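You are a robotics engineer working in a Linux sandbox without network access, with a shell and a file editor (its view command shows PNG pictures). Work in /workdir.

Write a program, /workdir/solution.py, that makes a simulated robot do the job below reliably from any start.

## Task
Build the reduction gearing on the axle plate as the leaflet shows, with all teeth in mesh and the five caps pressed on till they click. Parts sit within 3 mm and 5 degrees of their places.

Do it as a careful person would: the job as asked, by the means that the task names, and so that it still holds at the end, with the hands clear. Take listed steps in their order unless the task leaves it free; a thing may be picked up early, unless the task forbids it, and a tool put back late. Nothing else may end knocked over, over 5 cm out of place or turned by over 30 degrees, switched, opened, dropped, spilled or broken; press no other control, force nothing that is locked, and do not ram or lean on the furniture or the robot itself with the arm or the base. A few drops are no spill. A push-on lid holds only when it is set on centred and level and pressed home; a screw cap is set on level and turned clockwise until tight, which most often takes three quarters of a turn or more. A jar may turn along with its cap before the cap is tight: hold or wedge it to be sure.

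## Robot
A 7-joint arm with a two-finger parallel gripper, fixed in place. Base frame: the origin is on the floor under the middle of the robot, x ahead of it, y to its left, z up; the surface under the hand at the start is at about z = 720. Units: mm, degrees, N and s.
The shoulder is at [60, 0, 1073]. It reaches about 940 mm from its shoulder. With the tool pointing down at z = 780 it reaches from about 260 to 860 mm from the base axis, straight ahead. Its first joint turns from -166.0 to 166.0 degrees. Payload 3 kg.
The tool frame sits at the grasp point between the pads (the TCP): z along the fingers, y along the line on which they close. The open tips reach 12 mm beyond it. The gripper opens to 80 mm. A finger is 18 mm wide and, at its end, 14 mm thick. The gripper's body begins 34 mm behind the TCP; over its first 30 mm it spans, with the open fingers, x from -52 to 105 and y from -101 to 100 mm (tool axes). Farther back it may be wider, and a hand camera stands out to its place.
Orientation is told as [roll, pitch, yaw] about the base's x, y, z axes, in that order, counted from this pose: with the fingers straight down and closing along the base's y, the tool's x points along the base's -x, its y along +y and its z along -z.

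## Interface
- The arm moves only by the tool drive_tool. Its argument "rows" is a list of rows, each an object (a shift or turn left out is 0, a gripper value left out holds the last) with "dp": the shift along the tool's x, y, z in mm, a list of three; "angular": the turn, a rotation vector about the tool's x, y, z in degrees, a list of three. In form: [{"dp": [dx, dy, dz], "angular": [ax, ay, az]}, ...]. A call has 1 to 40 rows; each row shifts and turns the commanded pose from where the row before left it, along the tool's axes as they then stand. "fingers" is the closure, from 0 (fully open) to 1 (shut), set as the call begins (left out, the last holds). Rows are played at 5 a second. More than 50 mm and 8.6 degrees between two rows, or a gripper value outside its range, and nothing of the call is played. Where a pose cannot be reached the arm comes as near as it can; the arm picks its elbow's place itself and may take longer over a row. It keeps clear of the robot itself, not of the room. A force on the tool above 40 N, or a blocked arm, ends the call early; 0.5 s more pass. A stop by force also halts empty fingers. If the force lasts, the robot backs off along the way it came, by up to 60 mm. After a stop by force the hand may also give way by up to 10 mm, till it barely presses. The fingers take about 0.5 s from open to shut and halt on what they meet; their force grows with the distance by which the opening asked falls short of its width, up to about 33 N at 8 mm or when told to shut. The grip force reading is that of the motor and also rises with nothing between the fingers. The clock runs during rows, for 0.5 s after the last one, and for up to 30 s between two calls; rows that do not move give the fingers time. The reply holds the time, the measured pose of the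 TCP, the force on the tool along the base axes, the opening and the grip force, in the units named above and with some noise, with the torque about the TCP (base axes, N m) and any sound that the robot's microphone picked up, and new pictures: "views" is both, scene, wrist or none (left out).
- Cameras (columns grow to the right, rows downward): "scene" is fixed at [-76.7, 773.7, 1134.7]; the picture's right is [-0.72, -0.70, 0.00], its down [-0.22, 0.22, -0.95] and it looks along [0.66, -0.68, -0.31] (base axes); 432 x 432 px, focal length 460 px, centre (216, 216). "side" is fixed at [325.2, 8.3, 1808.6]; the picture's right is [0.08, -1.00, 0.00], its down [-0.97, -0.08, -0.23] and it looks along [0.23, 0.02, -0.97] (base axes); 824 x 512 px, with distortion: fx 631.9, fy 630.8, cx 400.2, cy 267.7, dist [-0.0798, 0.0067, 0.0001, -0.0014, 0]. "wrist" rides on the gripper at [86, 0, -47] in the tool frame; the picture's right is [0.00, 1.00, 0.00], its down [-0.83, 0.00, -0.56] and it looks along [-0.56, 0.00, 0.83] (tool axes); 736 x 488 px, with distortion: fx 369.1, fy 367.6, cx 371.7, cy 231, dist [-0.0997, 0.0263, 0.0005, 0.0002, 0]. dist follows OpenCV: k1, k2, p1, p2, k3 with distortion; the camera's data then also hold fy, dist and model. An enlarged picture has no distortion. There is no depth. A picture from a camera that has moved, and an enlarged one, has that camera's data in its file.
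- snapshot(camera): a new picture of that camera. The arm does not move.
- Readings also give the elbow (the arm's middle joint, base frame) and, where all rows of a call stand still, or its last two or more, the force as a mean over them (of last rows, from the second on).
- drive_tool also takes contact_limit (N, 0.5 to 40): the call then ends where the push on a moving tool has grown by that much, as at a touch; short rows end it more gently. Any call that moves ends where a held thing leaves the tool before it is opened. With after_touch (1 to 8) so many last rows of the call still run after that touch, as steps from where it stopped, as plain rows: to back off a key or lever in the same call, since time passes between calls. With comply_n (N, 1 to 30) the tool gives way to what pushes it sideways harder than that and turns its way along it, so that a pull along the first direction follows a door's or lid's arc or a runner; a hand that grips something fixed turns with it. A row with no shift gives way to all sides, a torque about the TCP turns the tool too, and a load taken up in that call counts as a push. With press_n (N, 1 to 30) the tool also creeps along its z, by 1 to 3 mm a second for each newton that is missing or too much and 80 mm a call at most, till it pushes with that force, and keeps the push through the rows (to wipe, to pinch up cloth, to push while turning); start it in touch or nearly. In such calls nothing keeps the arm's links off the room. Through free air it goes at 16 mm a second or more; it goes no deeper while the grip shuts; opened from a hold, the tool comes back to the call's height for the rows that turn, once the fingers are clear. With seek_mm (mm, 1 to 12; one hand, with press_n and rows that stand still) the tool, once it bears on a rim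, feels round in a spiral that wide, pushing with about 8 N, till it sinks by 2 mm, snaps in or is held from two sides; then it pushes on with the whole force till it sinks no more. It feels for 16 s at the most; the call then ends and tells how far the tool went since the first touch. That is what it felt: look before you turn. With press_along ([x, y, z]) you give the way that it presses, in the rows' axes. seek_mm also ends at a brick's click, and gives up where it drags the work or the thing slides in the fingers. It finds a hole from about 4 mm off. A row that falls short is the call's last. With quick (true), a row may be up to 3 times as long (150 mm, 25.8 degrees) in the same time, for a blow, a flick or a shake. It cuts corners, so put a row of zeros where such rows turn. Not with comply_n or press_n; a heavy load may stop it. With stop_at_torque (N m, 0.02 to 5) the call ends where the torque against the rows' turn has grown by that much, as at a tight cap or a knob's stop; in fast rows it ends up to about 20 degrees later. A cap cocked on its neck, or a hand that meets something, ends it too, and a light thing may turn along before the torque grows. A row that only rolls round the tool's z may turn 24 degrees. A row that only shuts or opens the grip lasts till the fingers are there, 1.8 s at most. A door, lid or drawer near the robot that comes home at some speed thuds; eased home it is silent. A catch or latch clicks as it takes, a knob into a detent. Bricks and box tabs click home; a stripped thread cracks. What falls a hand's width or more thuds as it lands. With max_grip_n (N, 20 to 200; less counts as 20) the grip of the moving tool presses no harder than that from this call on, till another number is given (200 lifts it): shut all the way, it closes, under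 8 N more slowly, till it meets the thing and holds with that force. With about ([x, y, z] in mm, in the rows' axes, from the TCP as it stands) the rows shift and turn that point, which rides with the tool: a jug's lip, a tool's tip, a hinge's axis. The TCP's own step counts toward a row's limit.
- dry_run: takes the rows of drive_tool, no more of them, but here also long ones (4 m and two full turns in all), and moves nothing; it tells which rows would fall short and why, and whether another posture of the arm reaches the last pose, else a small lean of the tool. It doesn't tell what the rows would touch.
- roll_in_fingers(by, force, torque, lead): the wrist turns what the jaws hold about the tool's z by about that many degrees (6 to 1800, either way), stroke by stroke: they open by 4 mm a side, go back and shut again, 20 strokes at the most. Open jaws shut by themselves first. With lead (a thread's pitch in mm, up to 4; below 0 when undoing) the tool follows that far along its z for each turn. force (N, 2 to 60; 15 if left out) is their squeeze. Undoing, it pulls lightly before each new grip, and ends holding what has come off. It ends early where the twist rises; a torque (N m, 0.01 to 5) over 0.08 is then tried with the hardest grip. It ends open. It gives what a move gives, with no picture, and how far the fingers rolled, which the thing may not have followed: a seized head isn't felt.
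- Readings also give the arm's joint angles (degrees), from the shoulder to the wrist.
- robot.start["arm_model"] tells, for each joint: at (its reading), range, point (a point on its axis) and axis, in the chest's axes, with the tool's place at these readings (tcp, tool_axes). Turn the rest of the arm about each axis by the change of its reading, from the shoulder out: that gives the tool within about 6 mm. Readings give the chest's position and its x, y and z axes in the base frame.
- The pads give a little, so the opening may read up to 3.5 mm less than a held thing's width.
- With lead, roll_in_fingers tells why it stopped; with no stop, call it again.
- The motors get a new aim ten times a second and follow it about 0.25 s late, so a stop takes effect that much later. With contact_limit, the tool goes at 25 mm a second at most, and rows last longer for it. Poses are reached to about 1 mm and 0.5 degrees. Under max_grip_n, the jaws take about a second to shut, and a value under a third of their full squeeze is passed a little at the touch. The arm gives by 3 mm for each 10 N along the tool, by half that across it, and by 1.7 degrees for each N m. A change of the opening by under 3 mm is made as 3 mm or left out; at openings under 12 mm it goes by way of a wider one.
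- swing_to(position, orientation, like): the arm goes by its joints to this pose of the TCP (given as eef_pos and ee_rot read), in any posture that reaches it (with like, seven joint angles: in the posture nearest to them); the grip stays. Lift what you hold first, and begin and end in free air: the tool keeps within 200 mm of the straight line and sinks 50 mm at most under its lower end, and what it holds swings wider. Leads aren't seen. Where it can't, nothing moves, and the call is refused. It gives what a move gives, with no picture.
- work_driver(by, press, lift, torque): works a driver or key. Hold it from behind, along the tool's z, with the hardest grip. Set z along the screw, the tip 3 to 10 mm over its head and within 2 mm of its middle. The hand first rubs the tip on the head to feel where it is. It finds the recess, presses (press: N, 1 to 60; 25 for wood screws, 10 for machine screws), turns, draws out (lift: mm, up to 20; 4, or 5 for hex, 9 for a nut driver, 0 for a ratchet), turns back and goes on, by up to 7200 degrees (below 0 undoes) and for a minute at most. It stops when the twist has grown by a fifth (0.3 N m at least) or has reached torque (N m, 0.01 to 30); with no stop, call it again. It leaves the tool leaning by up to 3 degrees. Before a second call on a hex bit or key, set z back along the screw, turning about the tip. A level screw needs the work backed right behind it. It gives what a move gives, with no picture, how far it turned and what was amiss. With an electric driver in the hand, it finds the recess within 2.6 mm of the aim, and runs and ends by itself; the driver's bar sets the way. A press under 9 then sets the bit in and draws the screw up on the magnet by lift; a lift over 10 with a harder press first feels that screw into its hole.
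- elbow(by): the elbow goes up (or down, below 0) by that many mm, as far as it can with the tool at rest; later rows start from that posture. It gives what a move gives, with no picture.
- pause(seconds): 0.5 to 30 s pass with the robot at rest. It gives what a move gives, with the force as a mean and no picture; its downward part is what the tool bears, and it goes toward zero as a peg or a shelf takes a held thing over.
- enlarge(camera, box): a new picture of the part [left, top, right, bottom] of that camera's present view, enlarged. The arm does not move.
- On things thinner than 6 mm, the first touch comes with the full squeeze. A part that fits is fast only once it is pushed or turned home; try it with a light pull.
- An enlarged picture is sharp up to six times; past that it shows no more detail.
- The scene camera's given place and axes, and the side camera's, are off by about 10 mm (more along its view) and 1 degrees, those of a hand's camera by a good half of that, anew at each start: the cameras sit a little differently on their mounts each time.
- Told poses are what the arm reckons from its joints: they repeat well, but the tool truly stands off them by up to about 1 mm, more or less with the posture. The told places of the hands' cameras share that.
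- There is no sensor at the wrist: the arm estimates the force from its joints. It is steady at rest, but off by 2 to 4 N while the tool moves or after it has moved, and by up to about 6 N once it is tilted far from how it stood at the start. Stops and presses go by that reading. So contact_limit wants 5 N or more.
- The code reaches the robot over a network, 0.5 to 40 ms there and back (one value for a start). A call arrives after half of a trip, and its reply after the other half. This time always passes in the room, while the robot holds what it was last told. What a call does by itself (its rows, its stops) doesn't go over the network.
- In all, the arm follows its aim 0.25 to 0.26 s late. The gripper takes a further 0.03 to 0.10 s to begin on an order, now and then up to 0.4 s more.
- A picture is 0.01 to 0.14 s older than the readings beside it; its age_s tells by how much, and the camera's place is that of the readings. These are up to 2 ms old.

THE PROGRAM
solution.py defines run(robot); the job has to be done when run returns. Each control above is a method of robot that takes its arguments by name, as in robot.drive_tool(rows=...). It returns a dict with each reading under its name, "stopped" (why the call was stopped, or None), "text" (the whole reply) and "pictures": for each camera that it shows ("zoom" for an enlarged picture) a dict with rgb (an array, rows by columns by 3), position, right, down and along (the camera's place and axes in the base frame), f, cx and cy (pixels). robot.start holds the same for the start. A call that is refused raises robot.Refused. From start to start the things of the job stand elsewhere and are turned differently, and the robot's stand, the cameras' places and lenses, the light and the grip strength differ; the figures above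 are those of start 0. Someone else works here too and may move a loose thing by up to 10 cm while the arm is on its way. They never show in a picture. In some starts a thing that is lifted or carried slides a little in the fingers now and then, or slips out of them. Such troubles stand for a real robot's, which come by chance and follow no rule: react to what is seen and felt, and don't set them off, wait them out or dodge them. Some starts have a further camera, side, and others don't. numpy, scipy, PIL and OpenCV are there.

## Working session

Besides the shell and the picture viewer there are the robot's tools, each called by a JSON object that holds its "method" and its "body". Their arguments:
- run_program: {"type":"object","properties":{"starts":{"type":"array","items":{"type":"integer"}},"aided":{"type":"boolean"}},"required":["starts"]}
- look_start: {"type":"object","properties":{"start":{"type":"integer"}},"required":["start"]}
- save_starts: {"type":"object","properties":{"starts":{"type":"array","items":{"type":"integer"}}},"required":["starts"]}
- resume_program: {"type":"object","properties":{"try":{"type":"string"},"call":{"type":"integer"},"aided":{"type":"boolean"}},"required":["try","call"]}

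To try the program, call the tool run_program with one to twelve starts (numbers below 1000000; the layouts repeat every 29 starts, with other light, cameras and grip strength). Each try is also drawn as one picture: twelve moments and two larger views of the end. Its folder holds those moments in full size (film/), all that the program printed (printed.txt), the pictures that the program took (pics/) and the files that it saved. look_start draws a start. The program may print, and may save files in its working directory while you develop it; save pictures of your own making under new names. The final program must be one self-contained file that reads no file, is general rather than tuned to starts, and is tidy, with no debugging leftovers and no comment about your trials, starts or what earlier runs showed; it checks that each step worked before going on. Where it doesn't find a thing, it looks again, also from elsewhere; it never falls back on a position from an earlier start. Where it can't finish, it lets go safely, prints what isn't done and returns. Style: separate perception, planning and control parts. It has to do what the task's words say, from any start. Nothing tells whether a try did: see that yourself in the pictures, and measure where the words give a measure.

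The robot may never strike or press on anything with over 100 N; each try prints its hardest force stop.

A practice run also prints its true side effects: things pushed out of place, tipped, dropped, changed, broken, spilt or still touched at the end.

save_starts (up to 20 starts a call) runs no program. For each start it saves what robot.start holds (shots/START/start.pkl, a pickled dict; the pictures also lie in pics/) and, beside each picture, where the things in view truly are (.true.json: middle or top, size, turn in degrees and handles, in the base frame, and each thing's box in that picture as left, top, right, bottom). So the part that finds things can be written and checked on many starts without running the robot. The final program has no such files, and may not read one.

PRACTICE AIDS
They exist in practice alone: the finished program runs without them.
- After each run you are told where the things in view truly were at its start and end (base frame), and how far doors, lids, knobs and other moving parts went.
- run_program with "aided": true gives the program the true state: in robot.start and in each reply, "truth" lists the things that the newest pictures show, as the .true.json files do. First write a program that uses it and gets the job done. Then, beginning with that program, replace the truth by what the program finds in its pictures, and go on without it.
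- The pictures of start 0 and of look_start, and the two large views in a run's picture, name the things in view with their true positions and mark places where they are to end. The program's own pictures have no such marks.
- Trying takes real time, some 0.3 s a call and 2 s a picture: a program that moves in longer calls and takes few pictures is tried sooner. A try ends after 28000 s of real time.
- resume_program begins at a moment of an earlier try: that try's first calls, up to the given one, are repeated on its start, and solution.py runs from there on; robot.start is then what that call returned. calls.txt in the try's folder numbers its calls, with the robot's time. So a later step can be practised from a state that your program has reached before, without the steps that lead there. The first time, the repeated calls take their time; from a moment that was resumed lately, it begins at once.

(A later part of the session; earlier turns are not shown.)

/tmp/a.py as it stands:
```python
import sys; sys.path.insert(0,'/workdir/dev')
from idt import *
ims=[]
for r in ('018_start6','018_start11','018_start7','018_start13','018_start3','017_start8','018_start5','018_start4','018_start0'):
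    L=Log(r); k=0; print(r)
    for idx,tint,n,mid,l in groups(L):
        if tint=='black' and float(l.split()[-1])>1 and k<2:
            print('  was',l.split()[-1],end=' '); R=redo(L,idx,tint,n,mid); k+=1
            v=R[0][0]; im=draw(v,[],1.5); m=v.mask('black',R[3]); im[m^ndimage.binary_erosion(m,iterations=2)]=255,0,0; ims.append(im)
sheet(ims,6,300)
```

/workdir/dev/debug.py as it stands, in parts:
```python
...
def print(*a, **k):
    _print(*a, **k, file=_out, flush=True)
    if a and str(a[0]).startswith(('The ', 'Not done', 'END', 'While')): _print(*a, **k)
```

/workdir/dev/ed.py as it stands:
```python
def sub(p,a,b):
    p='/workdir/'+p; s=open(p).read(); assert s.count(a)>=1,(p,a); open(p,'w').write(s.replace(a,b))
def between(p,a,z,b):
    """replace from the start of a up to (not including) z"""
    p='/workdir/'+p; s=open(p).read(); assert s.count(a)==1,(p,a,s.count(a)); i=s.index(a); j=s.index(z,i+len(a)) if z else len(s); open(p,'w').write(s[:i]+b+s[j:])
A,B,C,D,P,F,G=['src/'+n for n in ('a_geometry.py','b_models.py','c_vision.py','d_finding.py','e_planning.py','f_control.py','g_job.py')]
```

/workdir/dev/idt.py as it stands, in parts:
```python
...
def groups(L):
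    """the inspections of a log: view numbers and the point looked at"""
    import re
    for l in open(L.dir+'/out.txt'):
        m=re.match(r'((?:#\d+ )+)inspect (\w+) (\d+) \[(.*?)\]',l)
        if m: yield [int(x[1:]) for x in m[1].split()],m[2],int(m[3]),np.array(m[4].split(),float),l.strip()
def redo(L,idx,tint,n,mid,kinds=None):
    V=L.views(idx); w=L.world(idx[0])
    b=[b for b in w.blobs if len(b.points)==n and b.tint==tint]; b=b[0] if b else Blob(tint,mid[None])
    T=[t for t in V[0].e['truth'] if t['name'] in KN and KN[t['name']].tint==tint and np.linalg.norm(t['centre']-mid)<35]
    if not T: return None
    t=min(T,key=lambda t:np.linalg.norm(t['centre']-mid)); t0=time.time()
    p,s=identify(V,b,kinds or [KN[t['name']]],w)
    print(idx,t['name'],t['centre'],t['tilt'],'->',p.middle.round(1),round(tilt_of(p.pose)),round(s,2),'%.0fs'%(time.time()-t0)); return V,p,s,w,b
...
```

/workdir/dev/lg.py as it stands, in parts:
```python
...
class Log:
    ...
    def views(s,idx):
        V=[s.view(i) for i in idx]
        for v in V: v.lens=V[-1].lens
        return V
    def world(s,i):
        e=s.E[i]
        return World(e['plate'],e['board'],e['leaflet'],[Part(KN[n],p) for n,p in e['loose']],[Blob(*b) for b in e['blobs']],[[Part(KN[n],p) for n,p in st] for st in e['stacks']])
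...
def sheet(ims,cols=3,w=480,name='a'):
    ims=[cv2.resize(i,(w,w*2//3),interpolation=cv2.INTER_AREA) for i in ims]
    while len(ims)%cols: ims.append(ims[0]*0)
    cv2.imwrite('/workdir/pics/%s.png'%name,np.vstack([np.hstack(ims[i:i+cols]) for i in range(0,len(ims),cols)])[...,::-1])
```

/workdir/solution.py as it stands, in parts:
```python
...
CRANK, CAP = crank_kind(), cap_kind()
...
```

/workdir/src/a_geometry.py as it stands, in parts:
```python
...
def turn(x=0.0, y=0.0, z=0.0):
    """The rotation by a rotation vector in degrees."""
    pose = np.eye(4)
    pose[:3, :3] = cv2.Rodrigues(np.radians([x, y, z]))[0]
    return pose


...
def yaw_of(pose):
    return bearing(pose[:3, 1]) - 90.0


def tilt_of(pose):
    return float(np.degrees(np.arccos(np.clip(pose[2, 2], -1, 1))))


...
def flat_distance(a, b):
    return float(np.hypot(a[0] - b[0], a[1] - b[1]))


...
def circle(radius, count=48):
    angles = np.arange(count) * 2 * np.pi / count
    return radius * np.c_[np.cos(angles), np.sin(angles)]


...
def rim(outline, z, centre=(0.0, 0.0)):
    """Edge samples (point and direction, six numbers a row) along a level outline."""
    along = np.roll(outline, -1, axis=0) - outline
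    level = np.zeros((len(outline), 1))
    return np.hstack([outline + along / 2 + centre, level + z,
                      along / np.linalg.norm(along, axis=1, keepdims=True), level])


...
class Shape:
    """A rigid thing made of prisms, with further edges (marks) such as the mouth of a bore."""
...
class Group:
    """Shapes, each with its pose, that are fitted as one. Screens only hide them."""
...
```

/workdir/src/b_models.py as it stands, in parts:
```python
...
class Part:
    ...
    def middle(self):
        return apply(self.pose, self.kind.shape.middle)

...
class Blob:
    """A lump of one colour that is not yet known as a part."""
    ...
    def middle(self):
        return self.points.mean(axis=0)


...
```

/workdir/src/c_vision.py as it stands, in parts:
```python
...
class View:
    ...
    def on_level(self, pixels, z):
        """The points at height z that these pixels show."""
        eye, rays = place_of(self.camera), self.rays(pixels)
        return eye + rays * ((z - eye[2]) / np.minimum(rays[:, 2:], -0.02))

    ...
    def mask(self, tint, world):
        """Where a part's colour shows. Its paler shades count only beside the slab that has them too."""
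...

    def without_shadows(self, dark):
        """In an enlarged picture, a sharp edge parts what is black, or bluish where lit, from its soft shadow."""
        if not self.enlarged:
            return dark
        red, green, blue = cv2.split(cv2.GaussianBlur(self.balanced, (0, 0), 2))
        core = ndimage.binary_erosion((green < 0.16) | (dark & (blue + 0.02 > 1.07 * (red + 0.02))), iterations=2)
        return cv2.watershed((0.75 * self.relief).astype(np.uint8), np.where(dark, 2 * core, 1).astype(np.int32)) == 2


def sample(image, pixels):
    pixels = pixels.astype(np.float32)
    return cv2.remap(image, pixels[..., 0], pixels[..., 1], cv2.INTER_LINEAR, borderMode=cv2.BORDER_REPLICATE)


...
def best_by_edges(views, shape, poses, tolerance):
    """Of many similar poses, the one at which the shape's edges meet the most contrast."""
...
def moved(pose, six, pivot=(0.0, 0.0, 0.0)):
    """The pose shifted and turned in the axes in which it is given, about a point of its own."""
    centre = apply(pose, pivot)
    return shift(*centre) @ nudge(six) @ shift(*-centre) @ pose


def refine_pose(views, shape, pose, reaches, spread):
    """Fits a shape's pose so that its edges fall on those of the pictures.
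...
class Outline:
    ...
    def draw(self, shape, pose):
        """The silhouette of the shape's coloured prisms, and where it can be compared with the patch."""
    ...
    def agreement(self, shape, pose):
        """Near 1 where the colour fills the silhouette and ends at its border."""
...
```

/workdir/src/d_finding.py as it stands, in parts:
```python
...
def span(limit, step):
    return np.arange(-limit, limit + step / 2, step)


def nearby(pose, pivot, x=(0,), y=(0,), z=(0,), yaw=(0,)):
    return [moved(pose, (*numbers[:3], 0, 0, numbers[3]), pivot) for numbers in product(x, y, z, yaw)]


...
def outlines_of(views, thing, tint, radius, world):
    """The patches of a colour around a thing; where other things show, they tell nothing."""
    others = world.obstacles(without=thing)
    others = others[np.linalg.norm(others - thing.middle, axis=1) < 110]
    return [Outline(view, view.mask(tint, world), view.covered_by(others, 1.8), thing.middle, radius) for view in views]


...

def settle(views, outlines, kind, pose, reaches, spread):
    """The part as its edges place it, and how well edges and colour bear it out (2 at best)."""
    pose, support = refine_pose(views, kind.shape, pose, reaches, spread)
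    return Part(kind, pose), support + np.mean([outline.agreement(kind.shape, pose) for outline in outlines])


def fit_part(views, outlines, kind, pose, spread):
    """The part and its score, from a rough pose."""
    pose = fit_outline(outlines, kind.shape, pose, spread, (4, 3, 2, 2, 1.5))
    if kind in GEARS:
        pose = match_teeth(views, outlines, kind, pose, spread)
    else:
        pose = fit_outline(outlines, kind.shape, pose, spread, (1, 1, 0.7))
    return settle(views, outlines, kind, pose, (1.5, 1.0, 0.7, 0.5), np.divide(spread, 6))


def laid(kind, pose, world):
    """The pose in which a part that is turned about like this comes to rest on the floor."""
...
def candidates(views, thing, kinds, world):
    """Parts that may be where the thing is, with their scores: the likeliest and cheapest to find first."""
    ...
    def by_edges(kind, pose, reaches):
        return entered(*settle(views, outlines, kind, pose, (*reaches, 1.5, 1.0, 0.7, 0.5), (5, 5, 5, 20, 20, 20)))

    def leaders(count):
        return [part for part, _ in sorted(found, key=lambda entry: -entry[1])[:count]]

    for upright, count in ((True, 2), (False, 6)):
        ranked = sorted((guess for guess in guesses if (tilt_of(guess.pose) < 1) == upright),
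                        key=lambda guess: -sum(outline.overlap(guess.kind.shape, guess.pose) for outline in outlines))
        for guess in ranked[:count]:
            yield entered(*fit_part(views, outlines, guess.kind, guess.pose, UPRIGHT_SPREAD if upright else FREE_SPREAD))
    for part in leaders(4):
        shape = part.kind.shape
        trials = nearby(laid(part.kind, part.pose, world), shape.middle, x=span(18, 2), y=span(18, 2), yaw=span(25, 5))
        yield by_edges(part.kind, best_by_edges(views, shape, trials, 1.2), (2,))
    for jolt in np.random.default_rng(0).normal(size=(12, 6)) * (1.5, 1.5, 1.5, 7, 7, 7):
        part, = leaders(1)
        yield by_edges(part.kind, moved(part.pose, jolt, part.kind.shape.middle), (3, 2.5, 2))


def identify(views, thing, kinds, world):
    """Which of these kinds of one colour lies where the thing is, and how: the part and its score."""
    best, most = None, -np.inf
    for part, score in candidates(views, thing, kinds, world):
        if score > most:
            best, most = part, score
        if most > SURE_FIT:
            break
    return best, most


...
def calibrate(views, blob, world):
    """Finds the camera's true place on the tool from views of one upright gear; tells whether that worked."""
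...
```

View /workdir/pics/a.png

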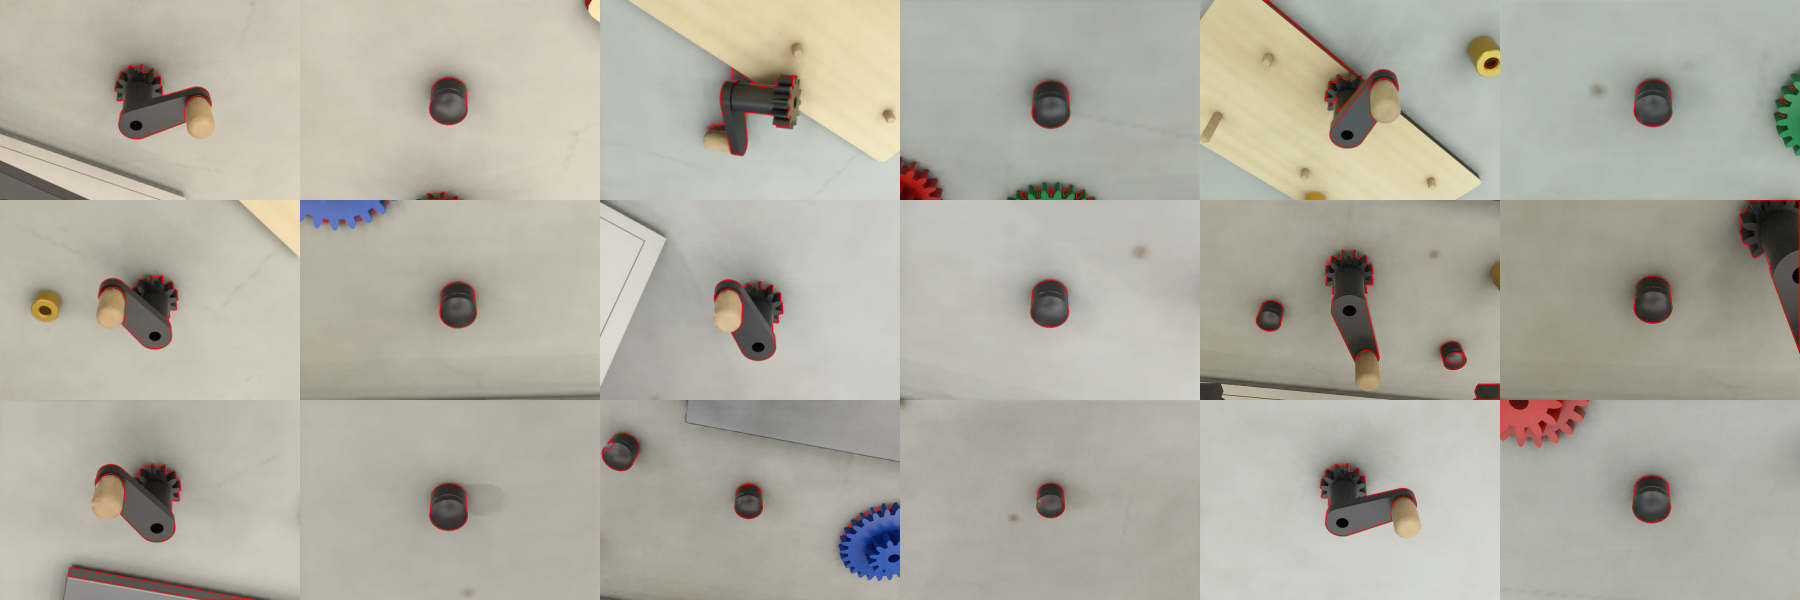

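```bash
cd /workdir && cat > /tmp/e.py <<'E'
import sys; sys.path.insert(0,'/workdir/dev')
from ed import *
between(D,"def settle(","def fit_part",'''def settle(views, outlines, kind, pose, reaches, spread):
    """The part as its edges place it, and how well edges and colour bear it out in two views (2 at best)."""
    pose = refine_pose(views, kind.shape, pose, reaches, spread)[0]
    scores = []
    for view, outline in zip(views, outlines):
        seen, support = refine_pose([view], kind.shape, pose, (0.9, 0.5), (0.5, 0.5, 0.5, 0, 0, 0))
        scores.append(support + outline.agreement(kind.shape, seen))
    return Part(kind, pose), min(sorted(scores)[-2:])


''')
between(D,"    for part in leaders(4):","def identify",'''    for jolts in np.random.default_rng(0).normal(size=(2, 6, 6)) * (1.5, 1.5, 1.5, 7, 7, 7):
        for part in leaders(3):
            shape = part.kind.shape
            trials = nearby(laid(part.kind, part.pose, world), shape.middle, x=span(18, 2), y=span(18, 2), yaw=span(25, 5))
            yield by_edges(part.kind, best_by_edges(views, shape, trials, 1.2), (2,))
        for jolt in jolts:
            part, = leaders(1)
            yield by_edges(part.kind, moved(part.pose, jolt, part.kind.shape.middle), (3, 2.5, 2))


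''')
E
python /tmp/e.py; export OMP_NUM_THREADS=1; (python dev/idt.py 018_start6 112 115 118 148 203 233 285 > /tmp/o1 & python /tmp/a.py; wait; cat /tmp/o1)
```

```text
018_start6
  was 1.64 [30, 31] hand crank [754.0, 340.0, 749.0] 0 -> [753.9 341.  748.7] 0 1.73 0s
  was 1.79 [43, 44] axle cap [699.0, 306.0, 727.0] 0 -> [699.  307.2 726.8] 0 1.86 0s
018_start11
  was 1.26 [28, 29, 30] hand crank [692.0, 457.0, 733.0] 110 -> [691.8 458.  736.6] 110 1.27 7s
  was 1.78 [41, 42] axle cap [740.0, -57.0, 727.0] 0 -> [740.4 -57.5 729.3] 0 1.83 0s
018_start7
  was 1.01 [31, 32, 33] hand crank [625.0, 398.0, 755.0] 0 -> [625.5 398.1 757.5] 0 1.22 7s
  was 1.42 [44, 45] axle cap [716.0, -168.0, 727.0] 0 -> [ 716.8 -168.2  729.7] 0 1.82 0s
018_start13
  was 1.52 [24, 25] hand crank [845.0, 296.0, 749.0] 0 -> [845.5 295.5 747.1] 0 0.98 5s
  was 1.77 [40, 41] axle cap [854.0, -24.0, 727.0] 0 -> [853.8 -24.7 724.9] 0 1.78 0s
018_start3
  was 1.62 [33, 34] hand crank [811.0, 461.0, 749.0] 0 -> [810.4 461.9 749.7] 0 1.66 0s
  was 1.83 [43, 44] axle cap [726.0, 204.0, 727.0] 0 -> [725.9 205.1 728.3] 0 1.87 0s
017_start8
  was 1.58 [37, 38] hand crank [725.0, 91.0, 749.0] 0 -> [724.8  91.6 747. ] 0 1.39 5s
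  was 1.87 [54, 55] axle cap [748.0, 42.0, 727.0] 0 -> [747.3  43.2 724.9] 0 1.88 0s
018_start5
  was 1.59 [30, 31] hand crank [436.0, 59.0, 749.0] 0 -> [435.7  59.3 752.6] 0 1.66 0s
  was 1.82 [38, 39] axle cap [784.0, -215.0, 727.0] 0 -> [ 784.1 -214.   730.7] 0 1.81 0s
018_start4
  was 1.66 [39, 40] axle cap [749.0, 132.0, 727.0] 0 -> [748.5 131.9 726.2] 0 1.68 0s
  was 1.46 [41, 42] axle cap [697.0, -115.0, 727.0] 0 -> [ 696.9 -115.1  725.8] 0 1.71 0s
018_start0
  was 1.66 [28, 29] hand crank [473.0, 458.0, 749.0] 0 -> [473.1 457.6 747.9] 0 1.7 0s
  was 1.73 [44, 45] axle cap [707.0, -128.0, 727.0] 0 -> [ 706.4 -128.5  726. ] 0 1.87 0s
[112, 113, 114] hand crank [729.0, 322.0, 730.0] 99 -> [729.9 322.6 731.1] 99 1.38 7s
[148, 149, 150] hand crank [729.0, 322.0, 730.0] 99 -> [730.  322.7 730.9] 99 1.39 7s
[203, 204, 205] hand crank [729.0, 322.0, 730.0] 99 -> [730.  322.5 731. ] 99 1.41 7s
[233, 234, 235] hand crank [729.0, 322.0, 730.0] 99 -> [729.9 322.7 730.9] 99 1.4 7s
[285, 286, 287] hand crank [729.0, 322.0, 730.0] 99 -> [729.2 310.4 743.3] 99 1.06 7s
```

```bash
cd /workdir && cat > /tmp/b.py <<'E'
import sys; sys.path.insert(0,'/workdir/dev')
from idt import *
ims=[]
for r,i0 in (('018_start13',24),('018_start6',285),('018_start7',31)):
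    L=Log(r)
    for idx,tint,n,mid,l in groups(L):
        if idx[0]==i0:
            V,p,s,w,b=redo(L,idx,tint,n,mid); O=outlines_of(V,b,tint,60,w)
            for v,o in zip(V,O):
                print('  ',refine_pose([v],p.kind.shape,p.pose,(.9,.5),(.5,.5,.5,0,0,0))[1],o.agreement(p.kind.shape,p.pose))
                im=draw(v,[(p.kind.shape,p.pose)],1.5); m=v.mask('black',w); im[m^ndimage.binary_erosion(m,iterations=2)]=255,0,0; ims.append(im)
            if i0==285:
                for q,s in candidates(V,b,[CRANK],w): print(q.middle.round(),round(tilt_of(q.pose)),round(s,2),end=' | ')
sheet(ims,3,600)
E
OMP_NUM_THREADS=1 python /tmp/b.py
```

```text
[24, 25] hand crank [845.0, 296.0, 749.0] 0 -> [845.5 295.5 747.1] 0 0.98 5s
   0.8041388988494873 0.7716662362217903
   0.8253788948059082 0.1647001373767853
[285, 286, 287] hand crank [729.0, 322.0, 730.0] 99 -> [729.2 310.4 743.3] 99 1.06 8s
   0.5383827090263367 0.5939405262470245
   0.5097454786300659 0.4052668872755021
   0.5925188660621643 0.5415198802947998
[734. 312. 725.] 0 0.23 | [734. 312. 725.] 0 0.24 | [728. 315. 737.] 112 0.55 | [727. 306. 739.] 110 0.54 | [728. 316. 737.] 113 0.49 | [726. 306. 738.] 114 0.53 | [727. 313. 739.] 111 0.46 | [727. 311. 737.] 119 0.38 | [730. 309. 743.] 99 0.83 | [729. 309. 743.] 99 0.95 | [729. 310. 743.] 98 1.0 | [729. 310. 743.] 99 1.0 | [729. 311. 743.] 99 1.04 | [728. 312. 742.] 106 0.71 | [729. 312. 742.] 102 0.24 | [729. 311. 743.] 99 1.04 | [729. 310. 743.] 99 1.04 | [729. 310. 743.] 99 1.06 | [729. 310. 743.] 99 1.06 | [729. 310. 743.] 99 1.05 | [729. 309. 745.] 106 0.22 | [731. 311. 744.] 87 0.47 | [730. 313. 744.] 94 0.53 | [729. 310. 743.] 100 0.97 | [729. 310. 743.] 99 1.06 | [730. 313. 744.] 94 0.49 | [31, 32, 33] hand crank [625.0, 398.0, 755.0] 0 -> [625.5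 398.1 757.5] 0 1.22 7s
   0.8204594850540161 0.6397023252211511
   0.5815978050231934 0.3750042989850044
   0.6020220518112183 0.5433342298492789
```

View /workdir/pics/a.png

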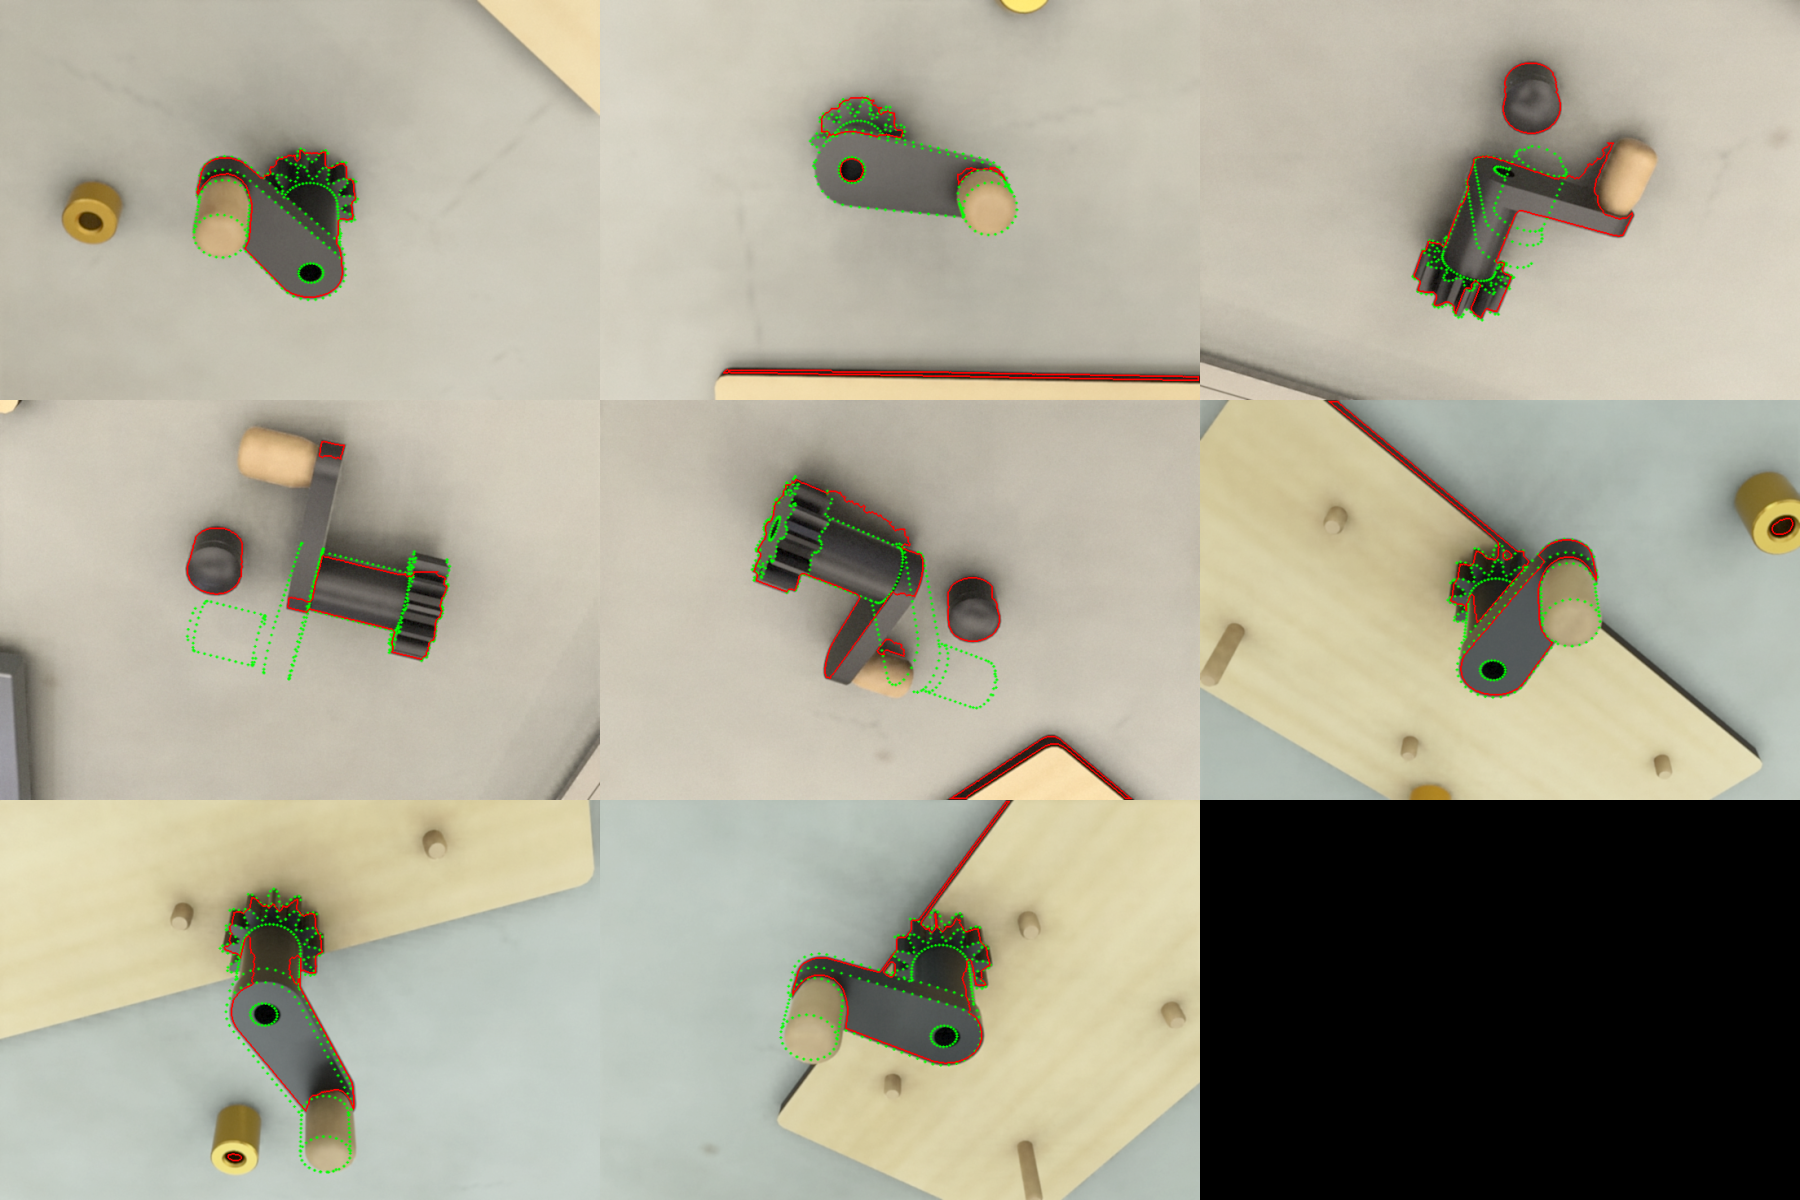

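```bash
cd /workdir && cat > /tmp/e.py <<'E'
import sys; sys.path.insert(0,'/workdir/dev')
from ed import *
between(C,"    def without_shadows(","def sample(",'''    def without_shadows(self, dark):
        """In an enlarged picture, what is black is darker, bluer or more sharply bordered than its shadow."""
        if not self.enlarged:
            return dark
        red, green, blue = cv2.split(cv2.GaussianBlur(self.balanced, (0, 0), 1.5))
        core = ndimage.binary_erosion((green < 0.16) | (dark & (blue + 0.02 > 1.07 * (red + 0.02))), iterations=2)
        core |= ndimage.binary_erosion(dark) & (cv2.dilate(blue, np.ones((7, 7))) > np.maximum(1.4 * blue, 0.6))
        return cv2.watershed((0.75 * self.relief).astype(np.uint8), np.where(dark, 2 * core, 1).astype(np.int32)) == 2


''')
sub(D,'''        for jolt in jolts:
''','''        part, = leaders(1)
        for spin in range(30, 360, 30) if part.kind is CRANK else ():
            yield by_edges(CRANK, part.pose @ turn(z=spin), ())
        for jolt in jolts:
''')
E
python /tmp/e.py; export OMP_NUM_THREADS=1; (python dev/idt.py 018_start6 112 115 118 148 203 233 285 > /tmp/o1 & python /tmp/a.py | grep -v "^01"; wait; cat /tmp/o1)
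```

```text
  was 1.64 [30, 31] hand crank [754.0, 340.0, 749.0] 0 -> [753.9 341.  748.7] 0 1.73 0s
  was 1.79 [43, 44] axle cap [699.0, 306.0, 727.0] 0 -> [699.  307.2 726.8] 0 1.9 0s
  was 1.26 [28, 29, 30] hand crank [692.0, 457.0, 733.0] 110 -> [691.8 458.  736.6] 110 1.33 10s
  was 1.78 [41, 42] axle cap [740.0, -57.0, 727.0] 0 -> [740.4 -57.5 729.3] 0 1.85 0s
  was 1.01 [31, 32, 33] hand crank [625.0, 398.0, 755.0] 0 -> [625.4 398.  757.5] 1 1.25 10s
  was 1.42 [44, 45] axle cap [716.0, -168.0, 727.0] 0 -> [ 716.8 -168.2  729.7] 0 1.83 0s
  was 1.52 [24, 25] hand crank [845.0, 296.0, 749.0] 0 -> [845.5 295.5 747.1] 0 1.61 0s
  was 1.77 [40, 41] axle cap [854.0, -24.0, 727.0] 0 -> [853.8 -24.7 724.9] 0 1.82 0s
  was 1.62 [33, 34] hand crank [811.0, 461.0, 749.0] 0 -> [810.4 461.9 749.7] 0 1.64 0s
  was 1.83 [43, 44] axle cap [726.0, 204.0, 727.0] 0 -> [725.9 205.1 728.3] 0 1.87 0s
  was 1.58 [37, 38] hand crank [725.0, 91.0, 749.0] 0 -> [724.8  91.5 747. ] 0 1.65 0s
  was 1.87 [54, 55] axle cap [748.0, 42.0, 727.0] 0 -> [747.3  43.2 724.9] 0 1.89 0s
  was 1.59 [30, 31] hand crank [436.0, 59.0, 749.0] 0 -> [435.7  59.3 752.6] 0 1.68 0s
  was 1.82 [38, 39] axle cap [784.0, -215.0, 727.0] 0 -> [ 784.1 -214.1  730.7] 0 1.81 0s
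  was 1.66 [39, 40] axle cap [749.0, 132.0, 727.0] 0 -> [748.5 131.9 726.2] 0 1.68 0s
  was 1.46 [41, 42] axle cap [697.0, -115.0, 727.0] 0 -> [ 696.9 -115.1  725.8] 0 1.72 0s
  was 1.66 [28, 29] hand crank [473.0, 458.0, 749.0] 0 -> [473.1 457.6 747.9] 0 1.7 0s
  was 1.73 [44, 45] axle cap [707.0, -128.0, 727.0] 0 -> [ 706.4 -128.5  726. ] 0 1.86 0s
[112, 113, 114] hand crank [729.0, 322.0, 730.0] 99 -> [729.9 322.6 731.1] 99 1.5 10s
[148, 149, 150] hand crank [729.0, 322.0, 730.0] 99 -> [730.  322.7 730.9] 99 1.48 10s
[203, 204, 205] hand crank [729.0, 322.0, 730.0] 99 -> [730.  322.5 731. ] 99 1.51 9s
[233, 234, 235] hand crank [729.0, 322.0, 730.0] 99 -> [729.9 322.7 730.9] 99 1.53 10s
[285, 286, 287] hand crank [729.0, 322.0, 730.0] 99 -> [730.  322.8 730.9] 99 1.46 10s
```

```bash
cd /workdir && cat > /tmp/b.py <<'E'
import sys; sys.path.insert(0,'/workdir/dev')
from idt import *
for r in ('018_start7','018_start13','018_start0','018_start4'):
    L=Log(r)
    for idx,tint,n,mid,l in groups(L):
        if 'crank' in l and float(l.split()[-1])>1:
            V,p,s,w,b=redo(L,idx,tint,n,mid)
            for v in V:
              print('  yaw %.0f'%yaw_of(v.tool),v.e['pic'].get('age_s'),end=' ')
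              for S in (Shape(CRANK.shape.prisms[:1]),Shape(CRANK.shape.prisms[2:],[rim(circle(3.2),39)])):
                q,sup=refine_pose([v],Group([(S,np.eye(4))],[(CRANK.shape,np.eye(4))]),p.pose,(1.5,1,.7,.5,.4),(3,3,3,0,0,5)); print('  ',(q[:3,3]-p.pose[:3,3]).round(1),round(yaw_of(q)-yaw_of(p.pose),1),round(sup,2),end='')
              print()
            break
E
OMP_NUM_THREADS=1 python /tmp/b.py
```

```text
[31, 32, 33] hand crank [625.0, 398.0, 755.0] 0 -> [625.4 398.  757.5] 1 1.25 10s
  yaw 35 0.048    [ 0.1  0.3 -0.4] 0.1 0.86   [ 0.1  0.2 -0.4] 0.1 0.89
  yaw -206 0.02    [-0.5 -0.  -1. ] 0.8 0.9   [ 0.2 -1.1  0.4] 0.5 0.83
  yaw -65 0.027    [ 1.  -0.2 -1.3] 0.3 0.86   [ 1.  -0.2 -0.7] 0.9 0.81
[24, 25] hand crank [845.0, 296.0, 749.0] 0 -> [845.5 295.5 747.1] 0 1.61 0s
  yaw 41 0.086    [ 0.5  0.2 -0.9] 0.4 0.8   [ 0.2  0.  -0.5] 0.4 0.79
  yaw -179 0.092    [-0.1  0.1 -0.6] 0.0 0.78   [ 0.1  0.1 -0.1] -0.4 0.88
[28, 29] hand crank [473.0, 458.0, 749.0] 0 -> [473.1 457.6 747.9] 0 1.7 0s
  yaw 47 0.084    [ 0.2  0.2 -0.5] -0.1 0.87   [-0.2 -0.1  0.1] -0.3 0.93
  yaw -53 0.11    [ 0.2 -0.1 -0.1] 0.2 0.92   [-0.   0.1  0.1] 0.1 0.9
[49, 50] hand crank [699.0, 604.0, 749.0] 0 -> [698.1 603.1 748.1] 0 1.7 0s
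  yaw 43 0.034    [ 0.2  0.2 -0.5] -0.1 0.91   [ 0.2  0.1 -0.3] -0.1 0.91
  yaw -257 0.047    [-0.2  1.3 -0.8] 0.3 0.88   [-0.1  0.9 -0.5] -0.2 0.86
```

```bash
cd /workdir && cat > /tmp/b.py <<'E'
import sys; sys.path.insert(0,'/workdir/dev')
from lg import *
import d_finding as D
ls=D.least_squares
def spy(f,x,**k):
    r=ls(f,x,**k); spy.r=r; return r
D.least_squares=spy
fp=D.fit_part
def spy2(*a):
    r=fp(*a); S.append((r[0].pose[:3,3].round(1),round(yaw_of(r[0].pose),1),round(r[1],2))); return r
D.fit_part=spy2
for r in sys.argv[1:]:
    S=[]
    L=Log(r); I=[i for i,e in enumerate(L.E) if e['tag']=='calibrate']; V=L.views(I); w=L.world(I[0])
    c=V[0].on_level(V[0].size/2,727)[0]; b=min([b for b in w.blobs if b.tint!='black'],key=lambda b:flat_distance(b.middle,c))
    print(r,b.tint,calibrate(V,Blob(b.tint,np.r_[b.middle[:2],727][None]),w))
    R=spy.r.fun[:-4].reshape(len(V),-1,2)
    for v,x,s in zip(V,R,S): print('  ',v.tool[:3,3].round(),round(yaw_of(v.tool)),round(180-tilt_of(v.tool)),x.mean(0).round(2),x.std(0).round(2),s)
E
OMP_NUM_THREADS=1 python /tmp/b.py 018_start7 018_start0 018_start11
```

```text
calibration 7 [ 3.07 -0.22 -7.4  -0.39 -0.71 -1.2   0.7   3.89  7.65 -0.06 -0.04  0.95] 0.19582291986781777 [485.13110672 -48.62008983 720.00269641]
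018_start7 blue True
   [482. -19. 845.] -96 0 [-0.16 -0.1 ] [0.18 0.12] (array([484.4, -52.5, 712.3]), 32.4, 1.75)
   [465.  67. 845.] -6 0 [0.29 0.19] [0.16 0.14] (array([487.4, -50.3, 709.6]), 32.5, 1.66)
   [ 441. -152.  845.] -6 0 [ 0.33 -0.05] [0.21 0.1 ] (array([489.4, -49.9, 715.4]), 32.3, 1.64)
   [444. -42. 961.] -6 15 [-0.46  0.02] [0.11 0.08] (array([485.7, -47.2, 712.3]), 32.3, 1.79)
   [476. -72. 845.] 84 0 [-0.09 -0.12] [0.15 0.11] (array([485.8, -45.3, 712.8]), 32.4, 1.72)
   [ 496. -138.  846.] -186 0 [ 0.12 -0.05] [0.18 0.15] (array([482.7, -47.7, 711. ]), 32.5, 1.67)
   [516.  41. 845.] -186 0 [0.02 0.09] [0.24 0.12] (array([480.8, -48. , 714.7]), 32.4, 1.7)
calibration 9 [-1.45 -2.12 -1.85  0.05 -0.09 -0.02 -1.04  3.98  0.49 -0.02  0.05 -0.07] 0.20018312208189626 [ 654.33394353 -162.24508085  719.98555937]
018_start0 red True
   [ 659. -133.  846.] -105 0 [-0.23 -0.35] [0.03 0.05] (array([ 655.4, -166.2,  719.5]), 12.2, 1.85)
   [654. -46. 845.] -15 0 [-0.26  0.52] [0.06 0.04] (array([ 657.8, -161.6,  718.5]), 12.3, 1.85)
   [ 597. -258.  845.] -15 0 [0.02 0.13] [0.06 0.04] (array([ 658.1, -160.9,  719.1]), 12.2, 1.83)
   [ 569. -137.  850.] -15 18 [0.19 0.13] [0.07 0.05] (array([ 658.5, -161.7,  719.8]), 12.3, 1.84)
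   [ 618. -150.  962.] -15 15 [ 0.13 -0.07] [0.01 0.01] (array([ 657.6, -161.2,  719.2]), 12.2, 1.86)
   [ 644. -185.  846.] 75 0 [ 0.1  -0.39] [0.01 0.02] (array([ 653.6, -158.6,  719.9]), 12.2, 1.84)
   [ 654. -253.  846.] -195 0 [ 0.11 -0.2 ] [0.03 0.02] (array([ 650.9, -163.1,  719.9]), 12.0, 1.87)
   [700. -79. 846.] -195 0 [-0.26  0.26] [0.05 0.01] (array([ 651.4, -163.4,  720. ]), 12.1, 1.88)
   [ 616. -150.  844.] -195 30 [ 0.2  -0.02] [0.03 0.03] (array([ 651.6, -163.1,  718.8]), 12.2, 1.86)
calibration 7 [ 0.53 -0.53 -0.99 -0.39  0.33 -0.31  1.6   0.64  2.36  0.04  0.02  0.43] 0.09676389096909542 [470.30195989  -6.44797868 720.00227473]
018_start11 blue True
   [466.  17. 846.] -91 0 [-0.04 -0.09] [0.1  0.06] (array([468.7,  -7.1, 717.6]), 10.4, 1.7)
   [440. 101. 846.] -1 0 [ 0.03 -0.01] [0.1  0.08] (array([469.8,  -8.7, 718.1]), 10.8, 1.63)
   [ 435. -119.  846.] -1 0 [-0.24 -0.01] [0.09 0.09] (array([471.5,  -7.5, 717.7]), 10.1, 1.56)
   [430.  -9. 962.] -1 15 [0.12 0.03] [0.05 0.04] (array([469.2,  -9. , 717.8]), 10.6, 1.66)
   [464. -37. 845.] 89 0 [0.09 0.04] [0.09 0.05] (array([472.2,  -6.1, 717.8]), 10.5, 1.59)
   [ 489. -102.  846.] -181 0 [-0.1   0.02] [0.07 0.05] (array([471. ,  -4.7, 718.4]), 10.6, 1.58)
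   [493.  79. 846.] -181 0 [0.13 0.02] [0.09 0.08] (array([469.2,  -5.2, 717.6]), 10.2, 1.63)
```

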